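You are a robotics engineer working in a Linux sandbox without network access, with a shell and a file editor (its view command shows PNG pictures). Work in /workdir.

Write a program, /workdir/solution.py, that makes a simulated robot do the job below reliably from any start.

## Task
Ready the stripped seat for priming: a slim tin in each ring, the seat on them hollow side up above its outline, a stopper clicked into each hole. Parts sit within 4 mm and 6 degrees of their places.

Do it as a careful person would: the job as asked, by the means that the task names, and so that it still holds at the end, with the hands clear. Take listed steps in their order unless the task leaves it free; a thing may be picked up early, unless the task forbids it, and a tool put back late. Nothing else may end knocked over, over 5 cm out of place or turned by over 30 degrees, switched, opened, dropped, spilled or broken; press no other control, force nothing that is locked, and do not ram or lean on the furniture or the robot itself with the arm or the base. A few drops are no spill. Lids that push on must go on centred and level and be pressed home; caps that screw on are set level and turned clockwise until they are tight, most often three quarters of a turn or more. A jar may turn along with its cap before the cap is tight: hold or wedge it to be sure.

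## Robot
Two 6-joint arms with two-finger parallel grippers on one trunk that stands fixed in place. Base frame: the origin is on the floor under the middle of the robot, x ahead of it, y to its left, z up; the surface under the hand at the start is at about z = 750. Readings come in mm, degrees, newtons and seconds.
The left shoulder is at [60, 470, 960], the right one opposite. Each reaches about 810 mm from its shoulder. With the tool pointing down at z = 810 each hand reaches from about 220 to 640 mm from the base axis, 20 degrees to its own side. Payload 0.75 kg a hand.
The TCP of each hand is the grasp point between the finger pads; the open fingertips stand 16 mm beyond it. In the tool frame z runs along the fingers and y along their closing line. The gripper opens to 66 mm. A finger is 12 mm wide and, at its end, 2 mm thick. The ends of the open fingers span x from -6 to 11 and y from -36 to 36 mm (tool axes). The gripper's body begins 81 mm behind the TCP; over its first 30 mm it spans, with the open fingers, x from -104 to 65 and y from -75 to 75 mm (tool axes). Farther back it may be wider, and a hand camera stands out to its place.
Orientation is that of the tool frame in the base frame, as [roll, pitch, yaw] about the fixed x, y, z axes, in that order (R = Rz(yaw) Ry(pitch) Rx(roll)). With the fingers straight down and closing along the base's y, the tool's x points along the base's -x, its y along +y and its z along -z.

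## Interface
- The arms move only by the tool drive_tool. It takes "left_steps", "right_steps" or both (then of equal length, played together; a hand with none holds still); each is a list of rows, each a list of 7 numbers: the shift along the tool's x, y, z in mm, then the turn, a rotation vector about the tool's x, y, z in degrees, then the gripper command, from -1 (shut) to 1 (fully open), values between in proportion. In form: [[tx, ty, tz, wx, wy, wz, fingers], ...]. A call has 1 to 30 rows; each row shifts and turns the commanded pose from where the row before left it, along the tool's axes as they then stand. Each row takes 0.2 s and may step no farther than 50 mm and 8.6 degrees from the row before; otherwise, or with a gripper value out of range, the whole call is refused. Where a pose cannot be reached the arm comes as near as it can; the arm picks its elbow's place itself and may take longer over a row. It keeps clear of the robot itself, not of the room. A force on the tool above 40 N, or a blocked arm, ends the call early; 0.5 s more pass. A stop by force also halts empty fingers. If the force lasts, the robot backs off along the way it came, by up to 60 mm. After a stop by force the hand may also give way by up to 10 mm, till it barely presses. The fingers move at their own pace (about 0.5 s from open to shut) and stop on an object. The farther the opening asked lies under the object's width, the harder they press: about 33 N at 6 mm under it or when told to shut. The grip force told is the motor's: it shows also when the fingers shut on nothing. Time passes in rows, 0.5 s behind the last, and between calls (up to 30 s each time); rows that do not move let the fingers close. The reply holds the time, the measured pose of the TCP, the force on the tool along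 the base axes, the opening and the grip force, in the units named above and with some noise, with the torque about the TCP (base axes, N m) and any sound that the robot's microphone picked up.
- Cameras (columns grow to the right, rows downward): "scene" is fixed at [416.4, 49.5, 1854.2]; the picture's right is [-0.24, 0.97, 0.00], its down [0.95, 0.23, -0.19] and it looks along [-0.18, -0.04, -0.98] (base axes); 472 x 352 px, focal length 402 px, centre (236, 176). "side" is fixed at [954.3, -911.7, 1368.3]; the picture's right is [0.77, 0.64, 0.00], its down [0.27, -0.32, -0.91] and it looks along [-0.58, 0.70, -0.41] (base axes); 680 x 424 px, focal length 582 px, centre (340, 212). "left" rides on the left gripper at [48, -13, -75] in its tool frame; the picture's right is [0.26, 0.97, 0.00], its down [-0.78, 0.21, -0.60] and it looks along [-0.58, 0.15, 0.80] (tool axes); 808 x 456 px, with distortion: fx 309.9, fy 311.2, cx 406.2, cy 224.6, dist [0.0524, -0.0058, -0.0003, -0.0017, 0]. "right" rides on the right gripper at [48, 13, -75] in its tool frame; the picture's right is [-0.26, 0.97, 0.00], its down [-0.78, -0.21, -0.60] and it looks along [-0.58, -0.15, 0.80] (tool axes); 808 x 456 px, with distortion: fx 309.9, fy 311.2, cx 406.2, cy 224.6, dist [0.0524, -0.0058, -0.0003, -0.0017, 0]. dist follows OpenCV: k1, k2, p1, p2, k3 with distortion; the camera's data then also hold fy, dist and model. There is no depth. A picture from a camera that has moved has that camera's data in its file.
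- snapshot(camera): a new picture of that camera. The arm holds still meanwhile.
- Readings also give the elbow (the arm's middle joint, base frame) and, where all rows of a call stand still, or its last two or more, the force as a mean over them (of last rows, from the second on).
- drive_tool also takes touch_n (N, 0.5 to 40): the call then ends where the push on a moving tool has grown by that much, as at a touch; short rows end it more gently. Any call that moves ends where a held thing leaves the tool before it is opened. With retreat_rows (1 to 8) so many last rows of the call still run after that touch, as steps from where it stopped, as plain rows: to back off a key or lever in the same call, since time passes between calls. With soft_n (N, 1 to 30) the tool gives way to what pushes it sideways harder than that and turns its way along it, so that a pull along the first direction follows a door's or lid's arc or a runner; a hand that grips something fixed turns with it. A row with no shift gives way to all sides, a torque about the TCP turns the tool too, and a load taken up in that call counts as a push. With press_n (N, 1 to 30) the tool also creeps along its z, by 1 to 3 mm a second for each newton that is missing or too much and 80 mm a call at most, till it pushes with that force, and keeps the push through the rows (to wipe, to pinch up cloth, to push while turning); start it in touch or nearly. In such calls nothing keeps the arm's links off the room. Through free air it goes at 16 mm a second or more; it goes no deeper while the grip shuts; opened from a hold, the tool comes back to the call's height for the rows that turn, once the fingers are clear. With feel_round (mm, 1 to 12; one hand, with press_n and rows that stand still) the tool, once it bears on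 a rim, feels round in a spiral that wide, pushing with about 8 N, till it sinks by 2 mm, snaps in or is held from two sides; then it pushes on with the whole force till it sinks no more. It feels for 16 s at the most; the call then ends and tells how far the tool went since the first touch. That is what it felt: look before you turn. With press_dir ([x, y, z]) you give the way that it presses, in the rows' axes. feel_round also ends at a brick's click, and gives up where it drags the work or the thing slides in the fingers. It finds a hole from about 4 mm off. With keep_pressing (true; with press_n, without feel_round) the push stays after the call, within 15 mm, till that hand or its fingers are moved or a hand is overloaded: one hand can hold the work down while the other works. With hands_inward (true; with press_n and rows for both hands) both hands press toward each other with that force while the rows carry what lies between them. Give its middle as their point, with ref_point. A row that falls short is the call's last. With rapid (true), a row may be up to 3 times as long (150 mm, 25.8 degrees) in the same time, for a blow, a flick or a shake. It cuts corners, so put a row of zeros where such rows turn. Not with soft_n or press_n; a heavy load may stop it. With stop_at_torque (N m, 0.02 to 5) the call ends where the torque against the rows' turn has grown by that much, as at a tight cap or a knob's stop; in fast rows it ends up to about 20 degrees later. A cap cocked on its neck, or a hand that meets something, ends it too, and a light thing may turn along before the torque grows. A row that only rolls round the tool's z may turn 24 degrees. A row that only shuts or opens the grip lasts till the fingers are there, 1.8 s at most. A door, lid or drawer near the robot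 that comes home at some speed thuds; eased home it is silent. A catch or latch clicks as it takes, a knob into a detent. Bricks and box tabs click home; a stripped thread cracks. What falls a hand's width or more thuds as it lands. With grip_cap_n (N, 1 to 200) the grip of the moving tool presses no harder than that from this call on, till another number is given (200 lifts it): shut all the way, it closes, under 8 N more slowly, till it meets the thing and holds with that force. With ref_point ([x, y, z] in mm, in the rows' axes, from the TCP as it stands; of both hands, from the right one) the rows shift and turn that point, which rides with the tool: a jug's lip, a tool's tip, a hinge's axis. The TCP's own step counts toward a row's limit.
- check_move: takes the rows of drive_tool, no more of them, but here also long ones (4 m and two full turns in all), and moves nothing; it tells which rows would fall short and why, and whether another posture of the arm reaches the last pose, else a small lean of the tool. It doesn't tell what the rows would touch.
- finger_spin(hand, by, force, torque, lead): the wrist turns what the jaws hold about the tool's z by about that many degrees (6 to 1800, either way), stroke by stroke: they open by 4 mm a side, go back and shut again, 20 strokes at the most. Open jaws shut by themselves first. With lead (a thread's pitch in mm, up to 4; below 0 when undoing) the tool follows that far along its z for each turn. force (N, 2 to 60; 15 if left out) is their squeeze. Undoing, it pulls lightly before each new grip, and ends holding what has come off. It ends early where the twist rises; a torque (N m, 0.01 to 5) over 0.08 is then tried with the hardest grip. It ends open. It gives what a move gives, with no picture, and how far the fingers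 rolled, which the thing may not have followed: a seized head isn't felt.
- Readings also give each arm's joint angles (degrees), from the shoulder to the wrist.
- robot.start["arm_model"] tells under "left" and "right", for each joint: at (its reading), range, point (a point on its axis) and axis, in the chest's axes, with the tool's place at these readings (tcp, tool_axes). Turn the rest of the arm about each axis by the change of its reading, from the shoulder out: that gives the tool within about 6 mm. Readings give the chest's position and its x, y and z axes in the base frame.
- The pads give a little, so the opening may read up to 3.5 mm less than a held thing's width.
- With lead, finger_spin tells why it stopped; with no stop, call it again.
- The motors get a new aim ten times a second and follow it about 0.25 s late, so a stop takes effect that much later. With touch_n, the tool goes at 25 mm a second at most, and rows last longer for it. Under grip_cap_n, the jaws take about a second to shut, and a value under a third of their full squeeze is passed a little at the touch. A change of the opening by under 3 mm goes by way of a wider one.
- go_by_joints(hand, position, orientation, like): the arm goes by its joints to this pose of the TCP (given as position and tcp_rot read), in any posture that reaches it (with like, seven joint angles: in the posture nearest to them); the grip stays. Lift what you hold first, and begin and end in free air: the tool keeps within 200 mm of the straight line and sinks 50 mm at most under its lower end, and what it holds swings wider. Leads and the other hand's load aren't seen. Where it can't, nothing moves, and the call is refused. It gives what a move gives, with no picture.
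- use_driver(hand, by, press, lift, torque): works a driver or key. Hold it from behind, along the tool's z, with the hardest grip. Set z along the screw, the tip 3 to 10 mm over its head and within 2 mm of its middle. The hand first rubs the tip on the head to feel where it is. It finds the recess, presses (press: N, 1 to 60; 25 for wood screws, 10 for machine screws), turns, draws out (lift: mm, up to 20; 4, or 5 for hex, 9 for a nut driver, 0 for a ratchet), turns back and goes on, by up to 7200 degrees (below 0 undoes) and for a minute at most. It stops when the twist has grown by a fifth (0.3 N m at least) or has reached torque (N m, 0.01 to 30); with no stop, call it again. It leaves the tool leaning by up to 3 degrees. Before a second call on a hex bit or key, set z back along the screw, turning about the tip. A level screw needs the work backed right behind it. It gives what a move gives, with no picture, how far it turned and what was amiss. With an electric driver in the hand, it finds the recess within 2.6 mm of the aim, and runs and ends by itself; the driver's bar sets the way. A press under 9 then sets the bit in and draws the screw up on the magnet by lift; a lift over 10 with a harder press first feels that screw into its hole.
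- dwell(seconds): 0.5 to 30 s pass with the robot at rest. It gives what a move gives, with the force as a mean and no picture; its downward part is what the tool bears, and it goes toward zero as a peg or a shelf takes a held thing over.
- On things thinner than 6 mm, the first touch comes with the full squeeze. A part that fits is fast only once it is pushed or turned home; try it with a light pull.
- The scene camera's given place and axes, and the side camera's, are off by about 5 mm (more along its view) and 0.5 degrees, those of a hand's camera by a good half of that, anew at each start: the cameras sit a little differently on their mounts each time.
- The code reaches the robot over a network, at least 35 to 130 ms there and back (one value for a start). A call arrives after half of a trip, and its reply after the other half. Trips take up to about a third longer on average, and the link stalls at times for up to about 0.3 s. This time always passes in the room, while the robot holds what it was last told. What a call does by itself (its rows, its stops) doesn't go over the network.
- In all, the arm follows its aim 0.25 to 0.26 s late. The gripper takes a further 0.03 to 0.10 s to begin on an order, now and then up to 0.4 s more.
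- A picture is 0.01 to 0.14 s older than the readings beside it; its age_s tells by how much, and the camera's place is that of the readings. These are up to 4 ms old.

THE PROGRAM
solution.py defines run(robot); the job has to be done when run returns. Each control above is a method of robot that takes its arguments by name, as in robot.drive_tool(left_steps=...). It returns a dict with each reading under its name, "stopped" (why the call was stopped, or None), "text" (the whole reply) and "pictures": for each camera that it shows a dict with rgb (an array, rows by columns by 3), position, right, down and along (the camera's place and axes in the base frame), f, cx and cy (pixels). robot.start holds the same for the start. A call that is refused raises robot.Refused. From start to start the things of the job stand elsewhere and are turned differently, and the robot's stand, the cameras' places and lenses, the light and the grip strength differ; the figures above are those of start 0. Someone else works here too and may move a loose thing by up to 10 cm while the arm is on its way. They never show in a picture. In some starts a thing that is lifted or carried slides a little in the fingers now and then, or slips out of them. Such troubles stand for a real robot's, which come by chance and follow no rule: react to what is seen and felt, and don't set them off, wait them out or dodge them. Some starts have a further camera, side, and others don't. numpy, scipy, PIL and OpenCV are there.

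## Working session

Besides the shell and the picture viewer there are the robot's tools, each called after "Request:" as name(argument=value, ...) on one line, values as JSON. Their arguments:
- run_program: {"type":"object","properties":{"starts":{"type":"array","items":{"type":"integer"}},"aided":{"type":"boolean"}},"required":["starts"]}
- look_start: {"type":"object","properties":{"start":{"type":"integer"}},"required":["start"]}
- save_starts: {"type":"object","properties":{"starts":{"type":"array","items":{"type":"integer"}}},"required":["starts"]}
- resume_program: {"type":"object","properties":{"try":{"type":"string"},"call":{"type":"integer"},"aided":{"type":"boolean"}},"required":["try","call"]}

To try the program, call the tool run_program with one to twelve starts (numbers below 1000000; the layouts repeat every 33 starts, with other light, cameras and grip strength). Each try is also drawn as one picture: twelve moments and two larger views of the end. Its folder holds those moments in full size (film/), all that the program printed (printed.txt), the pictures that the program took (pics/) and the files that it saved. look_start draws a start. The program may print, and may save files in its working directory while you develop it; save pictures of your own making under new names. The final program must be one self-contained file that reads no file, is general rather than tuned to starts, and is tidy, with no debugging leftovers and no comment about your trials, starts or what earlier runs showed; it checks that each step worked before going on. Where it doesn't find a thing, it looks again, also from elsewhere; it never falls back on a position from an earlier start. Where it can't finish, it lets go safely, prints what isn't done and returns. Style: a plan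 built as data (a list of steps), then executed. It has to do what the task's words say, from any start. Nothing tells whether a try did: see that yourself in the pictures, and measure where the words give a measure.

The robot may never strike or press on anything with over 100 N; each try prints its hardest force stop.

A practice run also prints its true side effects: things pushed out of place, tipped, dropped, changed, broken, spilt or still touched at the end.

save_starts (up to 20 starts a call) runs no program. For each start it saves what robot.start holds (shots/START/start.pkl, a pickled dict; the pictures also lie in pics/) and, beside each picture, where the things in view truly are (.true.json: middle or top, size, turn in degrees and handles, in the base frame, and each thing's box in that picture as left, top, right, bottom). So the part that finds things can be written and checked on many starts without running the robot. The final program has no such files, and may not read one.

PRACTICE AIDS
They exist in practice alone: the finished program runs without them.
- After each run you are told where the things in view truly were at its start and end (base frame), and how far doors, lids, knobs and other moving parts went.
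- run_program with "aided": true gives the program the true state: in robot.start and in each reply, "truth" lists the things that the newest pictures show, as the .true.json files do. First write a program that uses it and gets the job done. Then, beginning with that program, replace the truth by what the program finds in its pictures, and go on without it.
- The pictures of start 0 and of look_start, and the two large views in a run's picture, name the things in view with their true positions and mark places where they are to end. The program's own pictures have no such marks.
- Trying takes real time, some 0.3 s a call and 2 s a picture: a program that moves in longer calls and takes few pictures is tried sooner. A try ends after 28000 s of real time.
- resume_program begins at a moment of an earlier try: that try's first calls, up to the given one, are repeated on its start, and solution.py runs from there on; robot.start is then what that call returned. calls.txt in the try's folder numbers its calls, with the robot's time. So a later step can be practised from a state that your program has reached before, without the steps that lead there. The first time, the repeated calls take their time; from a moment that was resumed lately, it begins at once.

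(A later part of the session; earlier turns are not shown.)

```bash
cd /workdir; cat src/d_arm.py
```

```text
# ---------------------------------------------------------------- the arms

def angle_about(axis, u, v):
    u, v = u - axis * (axis @ u), v - axis * (axis @ v)
    return np.arctan2(axis @ cross(u, v), u @ v)


class Chain:
    """An arm's kinematics as its motors tell them, in the robot's base frame. Angles are radians."""

    def __init__(self, model, chest):
        live = [j for j, (low, high) in enumerate(model["range"]) if high > low]
        self.live = live
        self.at = np.radians(model["at"])[live]
        self.low, self.high = np.radians(model["range"])[live].T
        self.axes = unit(np.array(model["axis"])[live] @ chest[:3, :3].T)
        self.points = apply(chest, np.array(model["point"])[live])
        u, _, vt = np.linalg.svd(np.array(model["tool_axes"]).T)
        self.tool = chest @ pose(model["tcp"], u @ vt)

    def forward(self, q):
        """The tool's pose, and each joint's axis and point."""
        T, axes, points = np.eye(4), [], []
        for axis, point, change in zip(self.axes, self.points, q - self.at):
            axes.append(T[:3, :3] @ axis)
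            points.append(apply(T, point))
            R = turn(axis * change)
            T = T @ pose(point - R @ point, R)
        return T @ self.tool, np.array(axes), np.array(points)

    def inverse(self, T):
        """Joint angles with the elbow up and the wrist bent down; None if T is too far away."""
        a, p = self.axes, self.points
        wrist = apply(T @ inv(self.tool), p[4])
        d = np.zeros(6)
        d[0] = angle_about(a[0], p[4] - p[0], wrist - p[0])
        reach = turn(-a[0] * d[0]) @ (wrist - p[1])
        upper, fore = p[2] - p[1], p[4] - p[2]
        cos = (reach @ reach - upper @ upper - fore @ fore) / (2 * norm(upper) * norm(fore))
        if abs(cos) > 1:
            return None
        d[2] = np.arccos(cos) - angle_about(a[2], upper, fore)
        d[1] = angle_about(a[1], upper + turn(a[2] * d[2]) @ fore, reach)
        rest = (turn(a[0] * d[0]) @ turn(a[1] * d[1]) @ turn(a[2] * d[2])).T @ T[:3, :3] @ self.tool[:3, :3].T
        bend = angle_about(a[4], a[3], a[5])
        wanted = np.radians(angle(a[3], rest @ a[5]))
        d[4] = min((wanted - bend, -wanted - bend), key=lambda change: -(self.at[4] + change))
        d[3] = angle_about(a[3], turn(a[4] * d[4]) @ a[5], rest @ a[5])
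        d[5] = angle_about(a[5], a[4], (turn(a[3] * d[3]) @ turn(a[4] * d[4])).T @ rest @ a[4])
        return (self.at + d + np.pi) % (2 * np.pi) - np.pi


class Arm:
    """One arm with its camera. It learns from the board where its tool truly is, and moves in the board's frame."""

    SLACK = spread(0.7, 0.2)
    FRICTION = np.radians([0.17, 0.95, 0.35, 0.22, 0.3, 0.22])
    STILL = np.radians([0.025, 0.03, 0.04, 0.1, 0.08, 0.15])
    STIFFNESS = np.array([300.0, 310.0, 370.0, 100.0, 100.0, 100.0]) * 1000     # N mm for each radian

    def __init__(self, body, name):
        self.body, self.name = body, name
        self.side = 1 if name == "left" else -1
        start = body.readings
        self.chain = Chain(start["arm_model"][name], pose(start["chest position"], np.array(start["chest axes"]).T))
        self.aim, self.grip = self.read, 1.0
        self.middle, self.friction, self.push = np.zeros(6), self.FRICTION.copy(), np.zeros(6)
        self.mount = inv(self.read) @ Picture(start["pictures"][name]).T
        self.base = np.eye(4)
        self.errors = np.zeros(18)    # nudge of the base, offsets of the joints, nudge of the tool
        self.doubt = np.diag(np.r_[10, 10, 6, np.radians([0.3, 0.3, 0.5, 0.7, 0.7, 0.7, 3, 2, 3]),
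                                   0.6, 0.4, 0.5, np.radians([0.15] * 3)] ** 2)
        self.local, self.local_at = np.zeros(6), np.eye(4)
        self.load = np.zeros((0, 4))     # balls round what the hand holds, in the tool's frame

    def reading(self, what):
        return np.array(self.body.readings[f"{self.name}_{what}"], float)

    @property
    def read(self):
        turned = Rotation.from_euler("xyz", self.reading("tcp_rot"), degrees=True)
        return pose(self.reading("position"), turned.as_matrix())

    @property
    def opening(self):
        return float(self.reading("width"))

    @property
    def q(self):
        told, exact = np.radians(self.reading("joint angles"))[self.chain.live], self.chain.inverse(self.read)
        return told if exact is None or abs(exact - told).max() > 0.02 else exact

    def modelled(self, q, errors):
        T = self.chain.forward(q + errors[6:12])[0]
        return nudged(np.eye(4), errors[:6]) @ self.base @ T @ nudged(np.eye(4), errors[12:])

    def nearby(self, T):
        """The part of the last measured error that still holds at the pose T."""
        away = gap(T, self.local_at)
        return self.local * np.exp(-(norm(away[:3]) / 150) ** 2 - (norm(away[3:]) / 0.5) ** 2)

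    def place(self, q):
        """Where the tool is in the board's frame when the joints read q."""
        T = self.modelled(q, self.errors)
        return nudged(T, self.nearby(T))

    @property
    def tool(self):
        return self.place(self.q)

    def joints(self, T):
        """The joint readings that put the tool at T, or None if it is too far away."""
        if norm(apply(T, [0, 0, -200]) - apply(self.base, self.chain.points[1])) > 640:
            return None
        T = nudged(T, -self.nearby(T)) @ inv(nudged(np.eye(4), self.errors[12:]))
        q = self.chain.inverse(inv(nudged(np.eye(4), self.errors[:6]) @ self.base) @ T)
        return None if q is None else q - self.errors[6:12]

    def strain(self, q):
        """How awkward a posture is: 0 for an easy one, infinite for one that must not be used."""
        if q is None:
            return np.inf
        low, easy_low = np.array([[-120, -85, 23, -125, 14, -165], [-100, -70, 48, -80, 32, -130]])
        high, easy_high = np.array([[120, 65, 165, 125, 118, 165], [100, 54, 150, 80, 105, 130]])
        q = np.degrees(q)
        over = np.maximum((easy_low - q) / (easy_low - low), (q - easy_high) / (high - easy_high))
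        return np.inf if over.max() > 1 else float((np.maximum(over, 0) ** 2).sum())

    def heading(self, point):
        way = np.asarray(point) - apply(self.base, self.chain.points[1])
        return float(np.degrees(np.arctan2(way[1], way[0])))

    # -- seeing

    def snap(self):
        picture = self.body.snap(self.name)
        picture.T = self.tool @ self.mount
        picture.hidden = picture.silhouette(finger_bodies(self.opening), 4, inv(self.mount))
        return picture

    def find_mount(self, pictures):
        """Finds how the camera sits on the hand, from pictures of the open fingers."""
        edges = finger_edges(self.opening)
        fit = Fit([(p, lambda eye: edges, lambda x: inv(nudged(self.mount, x)), 0 * p.hidden) for p in pictures],
                  spread([2.5, 2.5, 3.5], 0.25), 0.7)
        self.mount = nudged(self.mount, fit.x)
        return fit.share.mean()

    def locate(self, picture, covers=()):
        """Places a new picture by the board in it, and learns the arm's errors from that."""
        q = self.q
        guess = self.modelled(q, self.errors)
        steps = 0.01 * np.sqrt(np.diag(self.doubt))
        slope = np.column_stack([gap(self.modelled(q, self.errors + d), guess) / h for d, h in zip(np.diag(steps), steps)])
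        prior = slope @ self.doubt @ slope.T + self.SLACK
        hidden = picture.hidden | picture.silhouette(covers, 6)
        fit = Fit([(picture, lambda eye: BOARD, lambda x: inv(nudged(guess, x) @ self.mount), hidden)], prior)
        if fit.found[0] < 30 or fit.share[0] < 0.4 or fit.x @ np.linalg.solve(prior, fit.x) > 60:
            return False
        gain = self.doubt @ slope.T @ np.linalg.inv(prior)
        self.errors = self.errors + gain @ fit.x
        self.doubt = self.doubt - gain @ (prior - fit.cov) @ gain.T
        self.local_at = nudged(guess, fit.x)
        self.local = gap(self.local_at, self.modelled(q, self.errors))
        picture.T = self.tool @ self.mount
        return True

    # -- moving

    def bend(self, q, force):
        """How far the soft joints must be aimed beyond q for the tool to push with this force."""
        T, axes, points = self.chain.forward(q)
        return np.cross(axes, T[:3, 3] - points) @ force / self.STIFFNESS

    def aims(self, path, force):
        """Commanded poses for a path of joint readings, each joint aimed ahead by what its friction takes."""
        q, way, aims, aimed = self.q, np.zeros(6), [], self.chain.inverse(self.aim)
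        lead = np.zeros(6) if aimed is None else np.clip(aimed - q - self.push, -3 * self.FRICTION, 3 * self.FRICTION)
        before = self.push
        for k, goal in enumerate(path):
            moves = abs(goal - q) > self.STILL
            way, q = np.where(moves, np.sign(goal - q), way), np.where(moves, goal, q)
            lead = np.where(way == 0, lead, self.middle + way * self.friction)
            self.push = before + (self.bend(q, force) - before) * (k + 1) / len(path)
            aims.append(self.chain.forward(q + lead + self.push)[0])
        return aims, q, way

    def learn(self, goal, way):
        surprise = np.clip(goal - self.q, -0.015, 0.015) * abs(way)
        surprise[[3, 5]] *= min(1.0, 2 * np.sin(goal[4]) ** 2)
        friction = np.clip(self.friction + 0.15 * way * surprise, 0.5 * self.FRICTION, 1.8 * self.FRICTION)
        self.middle = np.clip(self.middle + 0.55 * surprise - way * (friction - self.friction), -0.02, 0.02)
        self.friction = friction

    def sweep(self, q0, q1, stride=34.0, twist=7.0):
        """A path that takes the joints evenly from q0 to q1."""
        poses = [self.chain.forward(q0 + (q1 - q0) * t)[0] for t in np.linspace(0, 1, 7)]
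        steps = [gap(b, a) for a, b in zip(poses, poses[1:])]
        count = int(np.ceil(6 * max(max(norm(d[:3]) / stride, np.degrees(norm(d[3:])) / twist) for d in steps) + 1e-6))
        return [q0 + (q1 - q0) * k / count for k in range(1, count + 1)]

    def path(self, poses):
        path = [self.joints(T) for T in poses]
        if any(q is None or q[2] < np.radians(17) for q in path):
            raise Trouble(f"the {self.name} arm does not reach that far")
        return path

    def line(self, *goals, stride=20.0, twist=6.0, **options):
        """Moves the tool straight through the goals."""
        poses = [self.tool]
        for goal in goals:
            poses += between(poses[-1], goal, stride, twist)
        return self.body.follow({self: self.path(poses[1:])}, **options)

    def miss(self, T, point=(0, 0, 0)):
        return norm(apply(self.tool, point) - apply(T, point))

    def settle(self, T, within=1.0, point=(0, 0, 0), tries=6, **options):
        """Corrects the tool until a point that rides with it is where the pose T wants it."""
        for _ in range(tries):
            if self.miss(T, point) < within and np.degrees(norm(gap(T, self.tool)[3:])) < 0.6 + within:
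                break
            self.body.follow({self: self.path([T])}, **options)
        return self.miss(T, point)

    def open_to(self, opening, **options):
        self.body.open_to([self], opening, **options)


class Body:
    """The link to the robot, with its newest readings."""

    def __init__(self, robot):
        self.robot, self.readings = robot, dict(robot.start)
        self.arms = [Arm(self, "left"), Arm(self, "right")]

    def call(self, control, **arguments):
        reply = getattr(self.robot, control)(**arguments)
        self.readings.update(reply)
        return reply

    def snap(self, camera):
        return Picture(self.robot.snapshot(camera=camera)["pictures"][camera])

    def drive(self, aims, rest=0, **options):
        """Leads each arm's commanded pose through its aims. Returns why the robot stopped early, or None."""
        rows = {arm: [] for arm in aims}
        for goals in zip(*aims.values()):
            count = max(len(between(arm.aim, goal, 48.0, 8.4)) for arm, goal in zip(aims, goals))
            for arm, goal in zip(aims, goals):
                way, start = gap(goal, arm.aim), arm.aim
                for k in range(1, count + 1):
                    part = nudged(start, way * k / count)
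                    step, arm.aim = inv(arm.aim) @ part, part
                    rows[arm].append([*map(float, np.r_[step[:3, 3], np.degrees(rotvec(step[:3, :3]))]), arm.grip])
        rows = {f"{arm.name}_steps": some + [[0.0] * 6 + [arm.grip]] * rest for arm, some in rows.items()}
        for first in range(0, max(map(len, rows.values())), 30):
            reply = self.call("drive_tool", **{key: some[first:first + 30] for key, some in rows.items()}, **options)
            if reply["stopped"]:
                for arm in aims:
                    arm.aim, arm.middle, arm.push = arm.read, np.zeros(6), np.zeros(6)
                return reply["stopped"]
        return None

    def follow(self, paths, force=(0, 0, 0), free=True, **options):
        """Leads arms along paths of equal length. Moves in free air teach the joints' friction."""
        plans = {arm: arm.aims(path, np.asarray(force, float)) for arm, path in paths.items()}
        stopped = self.drive({arm: plan[0] for arm, plan in plans.items()}, **options)
        if free and not stopped:
            for arm, plan in plans.items():
                arm.learn(*plan[1:])
        return stopped

    def open_to(self, arms, opening, **options):
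        for arm in arms:
            arm.grip = float(np.clip(opening / 33 - 1, -1, 1))
        return self.drive({arm: [] for arm in arms}, 2, **options)
```

```bash
cd /workdir; cat src/e_room.py src/g_plans.py src/dev.py p_common.py
```

```text
# ---------------------------------------------------------------- the room, for keeping clear of things

def balls(radius, xs, ys, zs):
    return np.array([[x, y, z, radius] for x in xs for y in ys for z in zs], float)


def moved(T, some):
    return np.column_stack([apply(T, some[:, :3]), some[:, 3]])


def finger_balls(opening):
    rows = []
    for z in (14.5, 8, 1, -7, -16, -26, -37, -49, -62):
        low, high = np.interp(z, [-62, -37, 15.5], [-28, -20, -1]), np.interp(z, [-49, -26, 15.5], [28, 17, 8.2])
        thick = np.interp(z, [-49, -26, 15.5], [27, 20, 2])
        rows += [[x, side * (opening / 2 + y), z, 1.0] for side in (1, -1) for y in (1, thick - 1)
                 for x in np.linspace(low + 1, high - 1, 3)]
    return np.array(rows)


def hand_balls(side):
    """The rail, the camera, the housing opposite it, and the wrist."""
    return np.vstack([balls(15, (-14, 14), np.linspace(-62, 62, 7), [-93]),
                      balls(15, (30, 51), [-13 * side], [-84]),
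                      balls(20, (-60, -87), (-9, 9), (-112, -135)),
                      balls(40, [0], [0], (-130, -165, -200))])


def box_distance(points, low, high):
    out = np.maximum(np.subtract(low, points), np.subtract(points, high))
    return np.linalg.norm(np.maximum(out, 0), axis=1) + np.minimum(out.max(1), 0)


def slab_distance(across, z, low, high):
    up = np.maximum(low - z, z - high)
    return np.hypot(np.maximum(across, 0), np.maximum(up, 0)) + np.minimum(np.maximum(across, up), 0)


def saddle_distance(points):
    """Distance beyond the seat's contour, seen from above."""
    (rear_y, rear_r), (nose_y, nose_r) = SADDLE
    sin = (rear_r - nose_r) / (rear_y - nose_y)
    x, y = abs(points[:, 0]), points[:, 1]
    at = np.clip(y + x * sin / np.sqrt(1 - sin ** 2), nose_y, rear_y)
    return np.hypot(x, y - at) - nose_r - sin * (at - nose_y)


class Thing:
    """A tin, a stopper or the seat. T has its origin under the middle of the upright thing."""

    SIZES = {"tin": (TIN_RADIUS, TIN_HEIGHT), "stopper": (STOPPER_RADIUS, STOPPER_HEIGHT), "seat": (0.0, SEAT_HEIGHT)}

    def __init__(self, kind, T):
        self.kind, self.T = kind, T
        self.radius, self.height = self.SIZES[kind]

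    @property
    def foot(self):
        return self.T[:3, 3]

    @property
    def middle(self):
        return apply(self.T, [0, 0, self.height / 2])

    @property
    def tilt(self):
        return angle(self.T[:3, 2], Z)

    def at(self, T):
        return Thing(self.kind, T)

    def distance(self, points):
        p = apply(inv(self.T), points)
        if self.kind != "seat":
            return slab_distance(np.hypot(p[:, 0], p[:, 1]) - self.radius, p[:, 2], 0, self.height)
        out = saddle_distance(p)
        wall = slab_distance(abs(out + SEAT_WALL / 2) - SEAT_WALL / 2, p[:, 2], 0, self.height)
        return np.minimum(wall, slab_distance(out, p[:, 2], 0, SEAT_FLOOR))

    def hull(self):
        """Points whose convex hull is the thing."""
        if self.kind == "seat":
            return apply(self.T, np.vstack([saddle(0, z, 40)[0] for z in (0, self.height)]))
        return apply(self.T, drum(self.radius, 0, self.height))

    def balls(self):
        if self.kind == "seat":
            return moved(self.T, np.column_stack([np.vstack([saddle(-8, 8, 50)[0], saddle(-35, 8, 20)[0]]), [8] * 70]))
        edge = self.radius / 3
        rings = [circle([0, 0, z], self.radius - edge, 8, "any").points for z in np.linspace(edge, self.height - edge, 4)]
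        return moved(self.T, np.column_stack([np.vstack(rings), [edge] * 32]))


def ground(points):
    """Height of the board, its rack or the bench under points."""
    p = np.asarray(points, float)[..., :2]
    on_board, on_rack = (abs(p) < BOARD_HALF).all(-1), (abs(p - RACK[1, :2]) < RACK_HALF).all(-1)
    return np.where(on_rack, RACK[1, 2], np.where(on_board, 0.0, BENCH))


class Room:
    """What stands around: the board, the robot's own table, the tools behind the board, and loose things."""

    def __init__(self, base, things=()):
        self.base, self.things = base, list(things)
        self.boxes = [([-3000, -3000, -100], [3000, 3000, BENCH]),
                      ([*-BOARD_HALF, -100], [*BOARD_HALF, 0]),
                      ([*(RACK[1, :2] - RACK_HALF), -100], [*(RACK[1, :2] + RACK_HALF), RACK[1, 2]]),
                      ([128, -3000, -100], [3000, 3000, 42]),
                      ([235, -3000, -100], [3000, 3000, 260])]
        self.own = [([-400, -640, 780], [198, 640, 843]), ([-250, -60, 843], [-60, 60, 2000]),
                    ([-100, 385, 843], [145, 555, 940]), ([-100, -555, 843], [145, -385, 940])]

    def but(self, without=(), extra=()):
        return Room(self.base, [t for t in self.things if t not in without] + list(extra))

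    def clearance(self, some, skip=(), floor=True):
        """How near the balls come to anything."""
        if len(some) == 0:
            return np.inf
        points = some[:, :3]
        own = apply(inv(self.base), points)
        near = [box_distance(points, *box) for box in self.boxes[0 if floor else 2:]]
        near += [box_distance(own, *box) for box in self.own]
        near += [t.distance(points) for t in self.things if t not in skip]
        near += [slab_distance(abs(np.hypot(*(points - ring)[:, :2].T) - RING_RADIUS) - 2, points[:, 2], -100, RING_HEIGHT)
                 for ring in RINGS]
        return float((np.min(near, 0) - some[:, 3]).min())


def arm_balls(arm, q, T=None):
    """Balls round an arm's hand, forearm and upper arm, without the fingers."""
    points = apply(arm.base, arm.chain.forward(q + arm.errors[6:12])[2])
    links = np.vstack([np.linspace(points[4], points[2], 7)[1:], np.linspace(points[2], points[1], 7)[1:3]])
    hand = moved(arm.place(q) if T is None else T, hand_balls(arm.side))
    return np.vstack([hand, np.column_stack([links, [42] * len(links)])])


def apart(a, b):
    return float((cdist(a[:, :3], b[:, :3]) - a[:, 3:] - b[:, 3]).min())


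# ---------------------------------------------------------------- choosing postures and ways

PAD = np.array([3.0, 0.0, 7.0])      # the middle of the fingertips' pads, in the tool's frame
TIPS = np.array([[8.2, 0.0, 15.5], [-1.0, 0.0, 15.5]])
SEAT_PLACE = pose(OUTLINE + TIN_HEIGHT * Z)
CARRY_HEIGHT = TIN_HEIGHT + 24
PINCH_OPENING = 22.0


def tight(clearance, least, ample):
    return np.inf if clearance < least else (max(ample - clearance, 0) / (ample - least)) ** 2


def awkward(arm, T, room, opening, skip=(), other=None):
    """The cost of having the tool at T: strain of the posture and nearness to things."""
    q = arm.joints(T)
    cost = arm.strain(q)
    if cost < np.inf:
        cost += tight(room.clearance(moved(T, finger_balls(opening)), skip, floor=False), 1.5, 9)
    if cost < np.inf:
        links = arm_balls(arm, q, T)
        cost += tight(room.clearance(links), 5, 22) + (0 if other is None else tight(apart(links, other), 18, 50))
    return cost


def total(costs):
    """Sums lazily, giving up at the first cost that is infinite."""
    whole = 0.0
    for cost in costs:
        whole += cost
        if whole == np.inf:
            break
    return whole


def raised(arm, q, height):
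    """A posture with the tool so much higher, drawn toward the shoulder as far as need be."""
    T = arm.place(q)
    back = -about(Z, arm.heading(T[:3, 3])) @ X
    options = [arm.joints(shifted(T, height * Z + d * back)) for d in (0, 25, 50, 90, 140, -40)]
    best = min(range(len(options)), key=lambda k: arm.strain(options[k]) + 0.1 * k)
    return options[best] if arm.strain(options[best]) < np.inf else None


def route(arm, goal, room, other):
    """A path of joint readings to the goal that keeps the arm and its load clear of things and of the other arm."""
    hand = np.vstack([finger_balls(max(arm.opening, 33 * (arm.grip + 1))), arm.load])

    def clearance(q):
        T = arm.place(q)
        some = np.vstack([arm_balls(arm, q, T), moved(T, hand)])
        return min(room.clearance(some), apart(some, other) - 20)

    start, best = arm.q, (-np.inf, None)
    ends = [(arm.place(q)[:3, 3], clearance(q)) for q in (start, goal)]
    lifts = (0, 40, 90, 150, 220)
    for first, last in sorted(((a, b) for a in lifts for b in lifts), key=sum):
        stops = [start] + [raised(arm, q, h) for q, h in ((start, first), (goal, last)) if h] + [goal]
        if any(q is None for q in stops):
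            continue
        spare = np.inf
        for q in (q for a, b in zip(stops, stops[1:]) for q in arm.sweep(a, b, 15, 4)):
            at = arm.place(q)[:3, 3]
            spare = min(spare, clearance(q) - min(30, *(c - 3 + 0.25 * norm(at - p) for p, c in ends)))
            if spare < min(best[0], 0):
                break
        if spare > best[0]:
            best = spare, [q for a, b in zip(stops, stops[1:]) for q in arm.sweep(a, b)]
        if spare >= 0:
            break
    return best[1] if best[0] > -12 else None


def hover(T, height=25.0, back=35.0):
    return shifted(T, height * Z) @ pose([0, 0, -back])


def pinches(count=48):
    """Ways to pinch the seat's rim: the place on the rim, the lean, and the tool's pose in the seat's frame."""
    for point, tangent, _ in zip(*saddle(-SEAT_WALL / 2, 0, count)):
        for way, lean in ((w, lean) for w in (tangent, -tangent) for lean in (0, 18, 32, 42, 50)):
            R = tool_down(np.degrees(np.arctan2(way[1], way[0])), lean)
            p = point - R @ PAD
            p[2] = SEAT_FLOOR + 1.2 - (TIPS @ R.T)[:, 2].min()
            yield point, lean, pose(p, R)


def seat_at(x, y, yaw):
    """The seat's pose on the board with its weight at x, y."""
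    return pose([x, y, 0], about(Z, yaw)) @ pose(-SEAT_WEIGHT_AT)


def yaw_of(T):
    return float(np.degrees(np.arctan2(T[1, 0], T[0, 0])))


def cleared(x, y, yaw, room, seat):
    """The seat's pose near x, y, pushed toward the robot and toward the rear until it touches nothing."""
    x = min(x, x + 117 - seat.at(seat_at(x, y, yaw)).hull()[:, 0].max())
    things = [t.hull() for t in room.things if t is not seat and t.kind == "tin"]
    while things and saddle_distance(apply(inv(seat_at(x, y, yaw)), np.vstack(things))).min() < 14:
        y += 3
    return seat_at(x, y, yaw)


def pinch_costs(arm, room, seat, S, lift, some):
    """Those of the pinches (cost, place, pose) that serve with the seat at S and lifted from there, with their costs."""
    low, high = (room.but([seat], [seat.at(T)]) for T in (S, shifted(S, lift * Z)))
    kept = []
    for cost, point, G in some:
        checks = [(shifted(S @ G, lift * Z), high), (S @ G, low), (hover(S @ G), low)]
        cost += total(awkward(arm, T, r, PINCH_OPENING, r.things[-1:]) for T, r in checks)
        kept += [(cost, point, G)] * (cost < np.inf)
    return kept


def pair_up(arms, options, stops):
    """The cost and the best two pinches that have the seat's weight between them and keep the hands apart."""
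    pairs = []
    for (cost_a, a, A), (cost_b, b, B) in ((a, b) for a in options[0] for b in options[1]):
        off = norm(cross(unit(b - a), SEAT_WEIGHT_AT - a))
        if off < 22 and norm(b - a) > 160:
            pairs.append((cost_a + cost_b + (off / 10) ** 2, A, B))
    best = np.inf, None
    for cost, A, B in sorted(pairs, key=lambda pair: pair[0])[:150]:
        if cost >= best[0]:
            break
        ends = [(S @ A, S @ B) for S in stops]
        ends += [(hover(a), hover(b)) for a, b in ends]
        cost += total(tight(apart(*(arm_balls(arm, arm.joints(T), T) for arm, T in zip(arms, end))), 25, 70) for end in ends)
        best = min(best, (cost, (A, B)), key=lambda option: option[0])
    return best


def plan_carry(arms, room, seat, starts):
    """For each pose that the seat may start from, the cost of carrying it onto the tins, and the pinches."""
    every = [(lean / 60, point, G) for point, lean, G in pinches()]
    at_place = [pinch_costs(arm, room, seat, SEAT_PLACE, CARRY_HEIGHT - TIN_HEIGHT, every) for arm in arms]
    plans = []
    for S in starts:
        options = [pinch_costs(arm, room, seat, S, CARRY_HEIGHT - S[2, 3], some) for arm, some in zip(arms, at_place)]
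        plans.append(pair_up(arms, options, [S, SEAT_PLACE]))
    return plans


def plan_pick_up_place(arms, room, seat):
    """Where on the board the seat should lie for both hands to take it up."""
    starts = [shifted(cleared(x, 90, yaw, room, seat), more * Y)
              for x, yaw in ((-15, -10), (-45, -25), (-25, -45), (-50, -45), (-50, -65), (-50, -85)) for more in (0, 30)]
    costs = [cost + abs(yaw_of(S)) / 60 for S, (cost, _) in zip(starts, plan_carry(arms, room, seat, starts))]
    if min(costs) == np.inf:
        raise Trouble("the hands cannot both reach the seat")
    return starts[int(np.argmin(costs))], min(costs)


def plan_drag(arms, room, seat, goal):
    """A hand, a pinch and the seat's poses for sliding it as far toward the goal as one pinch allows."""
    start, end = apply(seat.T, SEAT_WEIGHT_AT), apply(goal, SEAT_WEIGHT_AT)
    short = (yaw_of(goal) - yaw_of(seat.T) + 180) % 360 - 180
    best = np.inf, None
    for turning in [short] + [short - 360 * np.sign(short)] * (abs(short) > 130):
        count = int(max(2, norm(end - start) / 25, abs(turning) / 10))
        way = [seat.T] + [cleared(*(start + (end - start) * t ** (1 + abs(turning) / 120))[:2], yaw_of(seat.T) + turning * t, room, seat)
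                          for t in np.linspace(0, 1, count + 1)[1:-1]] + [goal]
        rooms = [room.but([seat], [seat.at(S)]) for S in way]
        for arm, (point, lean, G) in ((arm, pinch) for arm in arms for pinch in pinches(24)):
            costs = [awkward(arm, hover(seat.T @ G), room, PINCH_OPENING)]
            for S, r in zip(way, rooms):
                if costs[-1] < np.inf:
                    costs.append(awkward(arm, S @ G, r, PINCH_OPENING, r.things[-1:]))
            costs = [cost for cost in costs if cost < np.inf]
            done = len(costs) - 2
            if done > 0:
                cost = (max(costs) + norm(point - SEAT_WEIGHT_AT) / 60 + lean / 40 + abs(turning) / 100
                        + (done < count) * (5 + 5 * (1 - done / count)))
                best = min(best, (cost, (arm, G, way[1:done + 1])), key=lambda option: option[0])
    if best[1] is None:
        raise Trouble("no hand can slide the seat")
    return best[1]

# ---- development only: logging
import pickle, time, sys
LOG=[]
class Logged:
    def __init__(s,robot):
        s.r=robot; s.start=robot.start; s.Refused=robot.Refused; s.last={k:v for k,v in robot.start.items() if k!='pictures'}; s.tag=''; s.n=0
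        LOG.append(('start',None,s.last,None)); s.truth=robot.start.get('truth')
    def __getattr__(s,name):
        def f(**kw):
            r=getattr(s.r,name)(**kw); s.n+=1
            if r.get('truth'): s.truth=r['truth']
            if name=='snapshot':
                c=dict(r['pictures'][kw['camera']]); c['rgb']=cv2.imencode('.png',c['rgb'])[1]
                LOG.append(('snap',kw['camera'],{**s.last,'truth':r.get('truth'),'tag':s.tag,'n':s.n},c))
            else:
                if name!='check_move': s.last={k:v for k,v in r.items() if k!='pictures'}
                LOG.append((name,kw,{**{k:v for k,v in r.items() if k!='pictures'},'tag':s.tag,'n':s.n},None))
            return r
        return f
    def things(s,name):
        T=s.truth['things'] if isinstance(s.truth,dict) else s.truth
        return [t for t in T if t['name']==name]
def save(extra=None): pickle.dump(LOG+[('extra',None,extra,None)],open('log.pkl','wb'))
np.set_printoptions(precision=2,suppress=True,linewidth=200)
def dg(d): return np.r_[d[:3],np.degrees(d[3:])]
def setup(robot):
    rb=Logged(robot);body=Body(rb)
    b=np.array(rb.things('spraying board')[0]['centre'])
    for a in body.arms:
        a.base=pose(-b);a.find_mount([Picture(rb.start['pictures'][a.name])])
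    return rb,body,*body.arms,b
def go(a,T,**o):
    return a.body.follow({a:a.sweep(a.q,a.path([T])[0])},**o)
def park(a,b): go(a,pose(np.array([330,a.side*560,1040])-b,tool_down(0,0)))
def camview(a,target,dist,yaw,lean,aimrow=0.0):
    R=tool_down(yaw,lean);d=unit(R@np.array([-0.35,0,1]));c=np.array(target)-d*dist
    return pose(c-R@a.mount[:3,3],R)
OUT=[]
def run(robot):
    try: main(robot)
    finally: save(OUT)
def leaned(a,p,least=20,yaw=None):
    yaw=a.heading(p) if yaw is None else yaw
    for lean in range(least,70,5):
        if a.strain(a.joints(pose(p,tool_down(yaw,lean))))<0.2: return tool_down(yaw,lean)
    raise Trouble('far')
def calib(a,rb):
    for yaw,lean in((40,20),(10,10),(60,25)):
        go(a,pose([-90,-70+100*a.side,200],tool_down(-a.side*yaw,lean)));a.locate(a.snap())
def near(rb,name,p,b):
    return min(rb.things(name),key=lambda t:norm(np.array(t['centre'])-b-p))
def tell(a,*w):
    r=a.body.readings
    print(*w,a.tool[:3,3],'F',r[a.name+'_wrist_force'],'w',r[a.name+'_width'],(r['stopped'] or '')[:90],*[l for l in r['text'].split('\n') if not l.startswith(('left','right','chest','clock','stopped'))])
def seat_true(rb,b):
    t=rb.things('stripped seat')[0];return pose(np.array(t['centre'])-b-[0,0,8],about(Z,t['yaw']+90))
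def seat_tell(rb,b,*w):
    t=rb.things('stripped seat')[0];print(*w,np.array(t['centre'])-b,t['yaw']+90,t['tilt'])
def put_tin(a,rb,b,c,ring):
    p=c+[0,0,46-18];yaw=(a.heading(p)+a.heading(ring))/2;R=leaned(a,p,15,yaw);R2=leaned(a,ring+[0,0,175],15,yaw)
    if R2[2,2]>R[2,2]:R=R2
    G=pose(p,R)@pose([-3,0,0]);rb.tag='tin'
    go(a,shifted(G,[0,0,110]));a.line(shifted(G,[0,0,45]));a.line(G,stride=10);a.settle(G,1.5)
    a.open_to(0);hold=inv(a.tool)@pose(c-[0,0,46]);P=pose(ring)@inv(hold)
    a.line(shifted(G,[0,0,110]),shifted(P,[0,0,110]),shifted(P,[0,0,20]));a.settle(shifted(P,[0,0,16]),1.0,hold[:3,3])
    a.line(shifted(P,[0,0,-2]),stride=3,free=False);print('tin at',(a.tool@hold)[:3,3]-ring)
    a.open_to(66);a.line(shifted(a.tool,[0,0,70]))
def pinch(S,i,way,lean):
    pts,tan,out=saddle(-SEAT_WALL/2,0,72);t=S[:3,:3]@tan[i]*way
    R=tool_down(np.degrees(np.arctan2(t[1],t[0])),lean);tips=np.array([[8.2,0,15.5],[-1,0,15.5]])@R.T
    p=apply(S,pts[i]);p=p-R@[3,0,9];p[2]=S[2,3]+SEAT_FLOOR+1.5-tips[:,2].min()
    return pose(p,R)
def grab(a,G,op=24):
    go(a,shifted(G,[0,0,70])@pose([0,0,-30]));a.open_to(op);a.line(shifted(G,[0,0,22]));a.settle(shifted(G,[0,0,22]),1.5);a.line(G,stride=5);a.settle(G,1.2,tries=3)
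def other_balls(a):
    o=a.body.arms[a.name=='left'];return np.vstack([arm_balls(o,o.q),moved(o.tool,finger_balls(o.opening))])
def travel(a,T,room):
    path=route(a,a.path([T])[0],room,other_balls(a));assert path,'no route';return a.body.follow({a:path})
def both(body,holds,stops,stride=15,**o):
    poses=[stops[0]]
    for S in stops[1:]:poses+=between(poses[-1],S,stride,4)
    return body.follow({a:a.path([S@h for S in poses[1:]]) for a,h in zip(body.arms,holds)},**o)
def seat_job(rb,body,b,room):
    L,R=body.arms;seat=Thing('seat',seat_true(rb,b));room.things.append(seat)
    S0,c=plan_pick_up_place(body.arms,room,seat);rb.tag='drag'
    for k in range(3):
        a,G,way=plan_drag(body.arms,room,seat,S0);a.open_to(PINCH_OPENING);travel(a,hover(seat.T@G),room);a.snap()
        T=seat.T@G;a.line(shifted(T,22*Z));a.settle(shifted(T,22*Z),1.5);a.line(T,stride=5);a.settle(T,1.2,tries=3);a.open_to(0)
        a.line(*[shifted(S@G,Z) for S in way],stride=15,twist=5,free=False);a.open_to(PINCH_OPENING);a.line(shifted(a.tool,25*Z),hover(a.tool))
        a.snap();seat.T=seat_true(rb,b)
        if way[-1] is S0:break
    print('dragged',dg(gap(seat.T,S0)));park(a,b)
    c,Gs=plan_carry(body.arms,room,seat,[seat.T])[0];rb.tag='pinch'
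    for a,G in zip(body.arms,Gs):
        a.open_to(PINCH_OPENING);T=seat.T@G;travel(a,hover(T),room);a.locate(a.snap(),[t.hull() for t in room.things])
    for a,G in zip(body.arms,Gs):
        T=seat.T@G;a.line(shifted(T,22*Z));a.settle(shifted(T,22*Z),1.5);a.line(T,stride=5);a.settle(T,1.2,tries=3)
    body.open_to(body.arms,0);holds=[inv(seat.T)@a.tool for a in body.arms];[tell(a,'pinch',G[:2,3]) for a,G in zip(body.arms,Gs)];rb.tag='carry'
    both(body,holds,[seat.T,shifted(seat.T,30*Z)],6,force=3*Z,rest=3);[tell(a,'lift') for a in body.arms];L.snap();seat_tell(rb,b,'seat')
    up=shifted(seat.T,CARRY_HEIGHT*Z);over=shifted(SEAT_PLACE,(CARRY_HEIGHT-TIN_HEIGHT)*Z)
    both(body,holds,[shifted(seat.T,30*Z),up,over,shifted(SEAT_PLACE,10*Z)],force=3*Z)
    for k in range(2):body.follow({a:a.path([shifted(SEAT_PLACE,7*Z)@h]) for a,h in zip(body.arms,holds)},force=3*Z)
    [tell(a,'over',dg(gap(a.tool@inv(h),SEAT_PLACE))) for a,h in zip(body.arms,holds)];L.snap();R.snap();seat_tell(rb,b,'seat')
    both(body,holds,[shifted(SEAT_PLACE,7*Z),shifted(SEAT_PLACE,-1*Z)],2,free=False);[tell(a,'down',dg(gap(a.tool@inv(h),SEAT_PLACE))) for a,h in zip(body.arms,holds)]
    body.open_to(body.arms,PINCH_OPENING);rb.tag='placed'
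    for a in body.arms:a.line(shifted(a.tool,25*Z),hover(a.tool));a.snap()
    seat_tell(rb,b,'placed');seat.T=seat_true(rb,b);return seat
def stopper_grip(foot,yaw,lean):
    R=tool_down(yaw,lean);return pose(foot+15.5*Z-R@PAD,R)
def tins_job(rb,body,b):
    L,R=body.arms
    tins=sorted([np.array(t['centre'])-b for t in rb.things('slim tin')],key=lambda p:p[1])
    park(L,b);calib(R,rb)
    put_tin(R,rb,b,tins[1],RINGS[1]);put_tin(R,rb,b,tins[0],RINGS[0])
    go(R,shifted(R.tool,[-60,-60,60]));park(R,b);calib(L,rb)
def get_stopper(a,rb,b,room,s,lean,yaw):
    G=stopper_grip(s.foot,yaw,lean);rb.tag='stopper'
    a.open_to(30);travel(a,hover(G,35,40),room);a.locate(a.snap(),[t.hull() for t in room.things])
    a.line(shifted(G,25*Z));a.settle(shifted(G,25*Z),1.0);a.snap();a.line(G,stride=5);a.settle(G,0.8);a.open_to(0)
    hold=inv(a.tool)@s.T;a.line(shifted(G,40*Z));a.snap();room.things.remove(s);return hold
def best_yaw(a,foot,lean):
    return min(range(-180,180,15),key=lambda y:a.strain(a.joints(stopper_grip(foot,y,lean)))+abs(y-a.heading(foot))/300)
```

```bash
cd /workdir; cat k4.py sh.py rp.py util.py state.py again.py; cat p8.py; ls runs; python k4.py 016_start3 right 0 40
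```

```text
from rp import *
import sys
L=pickle.load(open(f'runs/{sys.argv[1]}/log.pkl','rb'));st=L[0][2];h=sys.argv[2];n0,n1=int(sys.argv[3]),int(sys.argv[4])
np.set_printoptions(formatter={'float':lambda x:'%5.2f'%x})
ch=Chain(st['arm_model'][h],pose(st['chest position'],np.array(st['chest axes']).T))
rd=lambda r:pose(r[h+'_position'],Rotation.from_euler('xyz',r[h+'_tcp_rot'],degrees=True).as_matrix())
aim=rd(st);keys=set()
for name,kw,r,c in L[1:-1]:
    if name!='drive_tool':continue
    keys|=set(r)
    for l in r['text'].split('\n'):
        if not l.startswith(('left','right','chest','clock')):print(r['n'],l)
    if h+'_steps' not in kw:continue
    for row in kw[h+'_steps']:aim=aim@pose(row[:3],turn(np.radians(row[3:6])))
    if r['stopped']:aim=rd(r)
    if n0<=r['n']<=n1:
        q=ch.inverse(rd(r));qa=ch.inverse(aim);T,ax,pt=ch.forward(q);F=np.array(r[h+'_wrist_force']);M=np.array(r[h+'_wrist_torque'])
        tau=np.array([a@(np.cross((T[:3,3]-p)/1000,F)+M) for a,p in zip(ax,pt)])
        print(r['n'],len(kw[h+'_steps']),T[:3,3],'q-aim',np.degrees(q-qa),'tau',tau,'F',F.round())
print(keys,np.degrees(q))
import sys
from util import *; from mont import mont
run=sys.argv[1];P=load(run)
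if len(sys.argv)==2:
    for i,(h,r,c) in enumerate(P): print(i,h,r['tag'],r['n'],end=' | ')
else:
    idx=eval(sys.argv[2]);sc=float(sys.argv[3]) if len(sys.argv)>3 else 0.7;cols=int(sys.argv[4]) if len(sys.argv)>4 else 2
    mont([np.ascontiguousarray(P[i][2]['rgb'][...,::-1]) for i in idx],cols,'v/a.png',sc,[f"{i} {P[i][0]} {P[i][1]['tag']}" for i in idx])
from lib import *
import pickle
from mont import mont
np.set_printoptions(precision=2,suppress=True,linewidth=200)
def dg(d): return np.r_[d[:3],np.degrees(d[3:])]
class Fake:
    def __init__(s,L):
        s.start=dict(L[0][2]);s.start['pictures']={}
        for e in L:
            if e[0]=='snap' and e[1] not in s.start['pictures']: s.start['pictures'][e[1]]=(e[2],dec(e[3]))
        first=s.start['pictures'];s.start['pictures']={}
        for h in('left','right'):
            r,c=first.get(h) or first.get('left') or first['right'];hh=h if h in first else [k for k in first if k in('left','right')][0]
            rd=lambda r,h:pose(r[h+'_position'],Rotation.from_euler('xyz',r[h+'_tcp_rot'],degrees=True).as_matrix())
            T=rd(s.start,h)@inv(rd(r,hh))@Picture(c).T
            s.start['pictures'][h]={**c,'position':T[:3,3],'right':T[:3,0],'down':T[:3,1],'along':T[:3,2]}
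    def snapshot(s,camera): return {'pictures':{camera:s.c}}
def dec(c):
    c=dict(c);c['rgb']=cv2.imdecode(c['rgb'],1);return c
def true_things(r,b):
    out=[]
    for t in r.get('truth') or []:
        k={'slim tin':'tin','masking stopper':'stopper','stripped seat':'seat'}.get(t['name'])
        if k:
            h=Thing.SIZES[k][1];th=Thing(k,pose(np.array(t['centre'])-b-[0,0,h/2],about(Z,t['yaw']+90) if k=='seat' else None));th.t=t;out.append(th)
    return out
def replay(run,skip=lambda r:False):
    L=pickle.load(open(f'runs/{run}/log.pkl','rb'));f=Fake(L);body=Body(f)
    b=np.array([t for t in L[0][2]['truth'] if t['name']=='spraying board'][0]['centre']);out=[];done=set()
    for a in body.arms:a.base=pose(-b)
    for e in L:
        if e[0]!='snap' or e[1] not in('left','right') or skip(e[2]):continue
        a=body.arms[e[1]=='right'];body.readings.update(e[2]);f.c=dec(e[3])
        if a.name not in done: a.find_mount([a.snap()]);done.add(a.name)
        p=a.snap();p.things=true_things(e[2],b);p.ok=a.locate(p,[t.hull() for t in p.things]);p.tag=e[2]['tag'];p.tool=a.tool;p.mount=a.mount;p.r=e[2];p.name=a.name;p.run=run;p.b=b;out.append(p)
    return out
def draw(p,items,k=1,crop=None):
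    im=cv2.resize(np.ascontiguousarray(p.rgb[...,::-1]),None,fx=k,fy=k,interpolation=cv2.INTER_CUBIC)
    for pts,col in items:
        q=apply(inv(p.T),pts);u=(p.pixels(q)[q[:,2]>5]+0.5)*k-0.5
        for v in u:
            if abs(v).max()<1e4:cv2.circle(im,tuple(np.rint(v*4).astype(int)),4 if k>1.5 else 2,col,-1,cv2.LINE_AA,2)
    if crop is not None:
        c,w,h=crop;u=p.project(np.array(c,float))*k;im=cv2.getRectSubPix(im,(w,h),(float(u[0]),float(u[1])))
    return im
def ba(model,params,sd,views,prior,rounds=(3.5,2.5,2,2),hid=None):
    """views: list of [picture, T(object in board)] ; model(params,eye)->(Edges,visible)"""
    from scipy.optimize import least_squares
    p0=np.array(params,float);params=p0.copy();X_=np.zeros((len(views),6));ps=np.sqrt(np.diag(prior))
    for reach in rounds:
        obs=[]
        for (p,T),x in zip(views,X_):
            V=inv(p.T)@nudged(T,x);eye=inv(V)[:3,3];e,vis=model(params,eye);idx=np.flatnonzero(vis&p.shows(apply(V,e.points)))
            s=Scan(p,e[idx],V,None,reach,0.25);w,seen=s.peaks();obs.append((eye,idx[seen],(s.uv+s.normal*w[:,None])[seen],s.normal[seen],len(idx)))
        def res(v,split=False):
            out=[];pr=v[:len(p0)]
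            for (p,T),x,(eye,idx,uv,n,_) in zip(views,v[len(p0):].reshape(-1,6),obs):
                out.append(((p.project(apply(nudged(T,x*ps),model(pr,eye)[0].points[idx]))-uv)*n).sum(1))
            if split:return out
            return np.concatenate(out+[0.5*(pr-p0)/sd,0.3*v[len(p0):]])
        v=np.r_[params,(X_/ps).ravel()]
        for it in range(4):
            r=res(v);J=np.zeros((len(r),len(v)));n=len(p0);cuts=np.cumsum([0]+[len(o[1]) for o in obs])
            for j in range(n):d=0*v;d[j]=1e-3;J[:,j]=(res(v+d)-r)/1e-3
            for j in range(6):
                d=0*v;d[n+j::6]=1e-3;c=(res(v+d)-r)/1e-3
                for i in range(len(views)):J[cuts[i]:cuts[i+1],n+6*i+j]=c[cuts[i]:cuts[i+1]];J[cuts[-1]+n+6*i+j,n+6*i+j]=0.3
            w=np.ones(len(r));w[:cuts[-1]]=1/(1+(r[:cuts[-1]]/0.5)**2);H=J.T@(J*w[:,None]);v=v-np.linalg.solve(H,J.T@(w*r))
        params,X_=v[:n],v[n:].reshape(-1,6)*ps;R=res(v,True)
        print('params',params,'rms',np.median(abs(np.concatenate(R))).round(2),'inl',round(sum((abs(r)<1).sum() for r in R)/sum(o[4] for o in obs),2))
    print('sd    ',np.sqrt(np.diag(np.linalg.inv(H)))[:n]*0.7)
    return params,[nudged(T,x) for (p,T),x in zip(views,X_)]
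import numpy as np, cv2, json, glob, pickle
def truth(s):
    T={}
    for f in glob.glob(f'shots/{s}/pics/*.true.json'):
        for t in json.load(open(f))['things']: T[(t['name'],tuple(t['centre']))]=t
    return list(T.values())
def start(s): return pickle.load(open(f'shots/{s}/start.pkl','rb'))
def proj(c,P):
    R=np.array([c['right'],c['down'],c['along']],float)
    q=(np.asarray(P,float)-np.array(c['position']))@R.T
    x=q[...,0]/q[...,2];y=q[...,1]/q[...,2]
    if 'dist' in c:
        k1,k2,p1,p2,k3=c['dist'];r=x*x+y*y;g=1+k1*r+k2*r*r+k3*r**3
        x,y=x*g+2*p1*x*y+p2*(r+2*x*x),y*g+p1*(r+2*y*y)+2*p2*x*y
    return np.stack([c['f']*x+c['cx'],c.get('fy',c['f'])*y+c['cy']],-1)
def load(run):
    L=pickle.load(open(f'runs/{run}/log.pkl','rb'));out=[]
    for tag,h,r,c in L:
        if tag=='snap':
            c=dict(c);c['rgb']=cv2.imdecode(c['rgb'],1);out.append((h,r,c))
    return out
import sys,base64,zlib
from again import *
run,n=sys.argv[1],int(sys.argv[2]);g=load_program(f'runs/{run}/solution.py');R=Again(run,n);B=[];old=g['Body'].drive;snap={}
def keep(b):
    snap["b"]=b
    snap['arms']=[{k:(v.copy() if hasattr(v,'copy') else v) for k,v in vars(a).items() if k not in('body','chain')} for a in b.arms]
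oc=g['Body'].call
def drive(s,*a,**k):
    r=old(s,*a,**k);keep(s);return r
g['Body'].drive=drive;g['print']=lambda *a:None
try:g['run'](R)
except End as e:print(e,file=sys.stderr)
st=dict(R.L[0][2]);last=[e for e in R.L[1:n+1] if e[0]=='drive_tool'][-1][2]
pics={h:{**R.start['pictures'][h],'rgb':np.zeros((8,8,3),np.uint8)} for h in('left','right')}
blob=base64.b64encode(zlib.compress(pickle.dumps((st,last,pics,snap['arms'])))).decode()
print(f'''
def resume(robot):
    import base64,zlib
    st,last,pics,arms=pickle.loads(zlib.decompress(base64.b64decode("{blob}")))
    robot.start={{**st,**last,'pictures':pics,'truth':st['truth']}}
    rb=Logged(robot);body=Body(rb)
    for a,s in zip(body.arms,arms):vars(a).update(s)
    return rb,body,*body.arms,np.array(rb.things('spraying board')[0]['centre'])
''')
"""again.py RUN [file]: replays a logged run offline against a program (as long as it makes the same calls)."""
import sys,pickle,json,glob,cv2,numpy as np,runpy,os
class End(BaseException): pass
class Again:
    class Refused(Exception): pass
    def __init__(s,run,stop=10**9):
        s.L=pickle.load(open(f'/workdir/runs/{run}/log.pkl','rb'));s.start=dict(s.L[0][2]);s.start['pictures']={};s.i=0;s.stop=stop
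        for f in glob.glob(f'/workdir/runs/{run}/pics/000_*.png'):
            c=json.load(open(f[:-4]+'.json'));c['rgb']=cv2.imread(f)[...,::-1].copy();s.start['pictures'][f.split('000_')[-1][:-4]]=c
    def __getattr__(s,name):
        def f(**kw):
            s.i+=1;e=s.L[s.i]
            if e[0]=='extra' or s.i>s.stop or (e[0]!=name and not(e[0]=='snap' and name=='snapshot' and e[1]==kw['camera'])):raise End(f'diverged at {s.i}: {name} vs {e[0]}')
            if e[0]=='snap':
                c=dict(e[3]);c['rgb']=cv2.imdecode(c['rgb'],1);return {'pictures':{e[1]:c},'truth':e[2].get('truth')}
            return {**e[2],'pictures':{}}
        return f
def load_program(path):
    g={'__name__':'prog'};exec(compile(open(path).read(),path,'exec'),g);g['save']=lambda *a:None;return g
def main(robot):
    rb,body,L,R,b=resume(robot);a=R
    a.snap();hole=apply(seat_true(rb,b),HOLES[0]);t=near(rb,'masking stopper',hole,b);top=np.array(t['centre'])-b+13*Z+[-1,3,-3.3]
    def st(*w,snap=True):
        if snap:a.snap()
        t=near(rb,'masking stopper',hole,b);tell(a,*w,'mean',body.readings.get('right_mean force'),'true',np.array(t['centre'])-b-13*Z-hole,t['tilt'],'seat tilt',rb.things('stripped seat')[0]['tilt'])
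    R0=tool_down(a.heading(top),0);P=pose(top-R0@[3.5,0,15.6],R0)
    a.line(shifted(P,25*Z));a.open_to(0);a.line(shifted(P,6*Z),stride=5);a.settle(shifted(P,5*Z),1);st('above')
    a.line(shifted(P,-1*Z),stride=2,free=False,rest=3);st('touch')
    for f in(3,6,9,12,16,20,25,30):
        body.follow({a:a.path([shifted(P,-1*Z)]*2)},force=-f*Z,free=False,rest=3);st('push',f,snap=f%2==0)
    body.follow({a:[a.q]*3},free=False);a.line(shifted(a.tool,25*Z));st('let go');seat_tell(rb,b,'seat')
003_start5
004_start0
005_start0
006_start21
006_start27
006_start3
007_start11
007_start22
008_start11
008_start22
009_start0
009_start3
010_start0
011_start3
012_start10
013_start3
014_start3
015_start3
016_start3
2 2 [420.52 -124.14 906.80] q-aim [-0.13 -2.23  0.46 -0.29 -0.72  0.27] tau [-0.06  1.12  2.83 -0.05  1.72 -0.03] F [-6.00 -6.00 -2.00]
3 2 [420.72 -123.74 907.10] q-aim [-0.11 -1.94 -0.10 -0.27 -0.16  0.25] tau [ 0.16  1.50  2.69  0.07  1.39 -0.05] F [-6.00 -5.00 -2.00]
4 2 [420.62 -121.74 898.00] q-aim [-0.26 -0.96 -1.24 -0.19  0.53  0.10] tau [-0.11 -0.78 -1.72 -0.15 -0.93 -0.03] F [ 4.00  4.00  1.00]
5 heard: snap
5 1 [419.22 -121.94 896.10] q-aim [-0.35 -0.46 -1.60 -0.18  0.71  0.11] tau [-0.43 -3.04 -4.15 -0.26 -1.84  0.00] F [ 8.00  6.00  5.00]
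6 1 [418.12 -122.34 896.00] q-aim [-0.42 -0.67 -1.26 -0.21  0.19  0.11] tau [ 0.02 -2.97 -4.78 -0.12 -2.38 -0.01] F [ 9.00  9.00  5.00]
7 1 [414.92 -122.74 896.10] q-aim [-0.30 -0.82 -0.63 -0.19 -0.66 -0.31] tau [-0.12  0.21 -1.75 -0.11 -1.62 -0.04] F [ 5.00  5.00 -2.00]
8 1 [414.72 -124.44 896.90] q-aim [ 0.18 -0.81  0.28 -0.13 -0.21 -0.08] tau [ 0.06  1.63  2.21  0.11  0.92 -0.02] F [-4.00 -4.00 -3.00]
9 1 [416.32 -119.84 899.50] q-aim [-0.17 -0.75 -0.12 -0.23  0.33  0.28] tau [-0.14  1.31  1.90 -0.04  1.02 -0.03] F [-3.00 -3.00 -2.00]
10 1 [415.52 -124.04 897.20] q-aim [ 0.14 -0.73 -0.95 -0.15 -0.20 -0.05] tau [ 0.01 -0.65 -2.37 -0.03 -1.68  0.01] F [ 6.00  6.00  0.00]
12 5 [415.82 -124.54 895.60] q-aim [-0.42 -3.72 -0.86 -0.30  0.87 -0.42] tau [-0.96 -10.31 -5.39 -0.46  0.74 -0.02] F [ 0.00 -2.00 22.00]
14 5 [417.42 -122.74 896.00] q-aim [-0.36 -3.74 -0.40 -0.43  0.84 -0.22] tau [-0.88 -5.63  0.02 -0.38  2.68 -0.06] F [-8.00 -10.00 13.00]
15 5 [417.42 -122.64 895.80] q-aim [-0.35 -4.05 -1.54 -0.42  0.68 -0.10] tau [-0.70 -10.64 -5.86 -0.42  0.38 -0.02] F [ 0.00 -2.00 22.00]
17 5 [417.42 -122.44 895.70] q-aim [-0.33 -4.30 -1.70 -0.43  0.68  0.42] tau [-0.94 -12.73 -7.26 -0.48  0.27  0.05] F [ 1.00 -1.00 26.00]
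18 5 [417.82 -122.34 895.70] q-aim [-0.31 -4.56 -1.84 -0.56  0.59  0.48] tau [-0.86 -13.09 -6.86 -0.50  0.67 -0.05] F [-0.00 -3.00 27.00]
20 5 [417.72 -122.34 895.60] q-aim [-0.34 -5.02 -1.85 -0.47  0.39  0.22] tau [-0.61 -16.07 -10.26 -0.54 -0.58 -0.00] F [ 4.00  2.00 32.00]
22 5 [417.82 -122.14 895.60] q-aim [-0.34 -5.36 -2.09 -0.49  0.41  0.03] tau [-1.05 -15.13 -8.04 -0.64  0.67  0.00] F [-0.00 -3.00 31.00]
24 5 [417.62 -122.14 895.50] q-aim [-0.32 -5.83 -2.28 -0.51  0.41 -0.07] tau [-1.05 -17.13 -9.38 -0.67  0.36 -0.02] F [ 0.00 -3.00 34.00]
25 5 [417.52 -122.04 895.40] q-aim [-0.30 -6.29 -2.48 -0.53  0.38  0.36] tau [-1.17 -19.37 -11.30 -0.82 -0.06  0.01] F [ 2.00 -1.00 39.00]
27 3 [417.32 -121.54 895.90] q-aim [-0.15 -3.59 -1.01 -0.31  0.33  0.16] tau [-0.39 -8.36 -4.53 -0.33  0.26 -0.04] F [-0.00 -1.00 17.00]
28 2 [414.72 -121.74 913.70] q-aim [-0.01 -0.13  0.08 -0.12  0.08  0.28] tau [-0.28  1.74  1.28 -0.12  0.14 -0.01] F [-0.00 -1.00 -4.00]
{'clock', 'left_wrist_force', 'right_finger_force', 'right_tcp_rot', 'left_position', 'stopped', 'truth', 'left_joint angles', 'heard', 'left_mean force', 'n', 'left_elbow', 'right_joint angles', 'right_mean force', 'left_finger_force', 'left_wrist_torque', 'chest axes', 'tag', 'right_width', "right joints allow a turn about the tool's z of", 'right_position', 'left_tcp_rot', 'right_elbow', 'right_wrist_force', 'left_width', 'text', 'chest position', 'right_wrist_torque'} [45.38 31.80 71.72 -2.31 77.44  3.05]
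```

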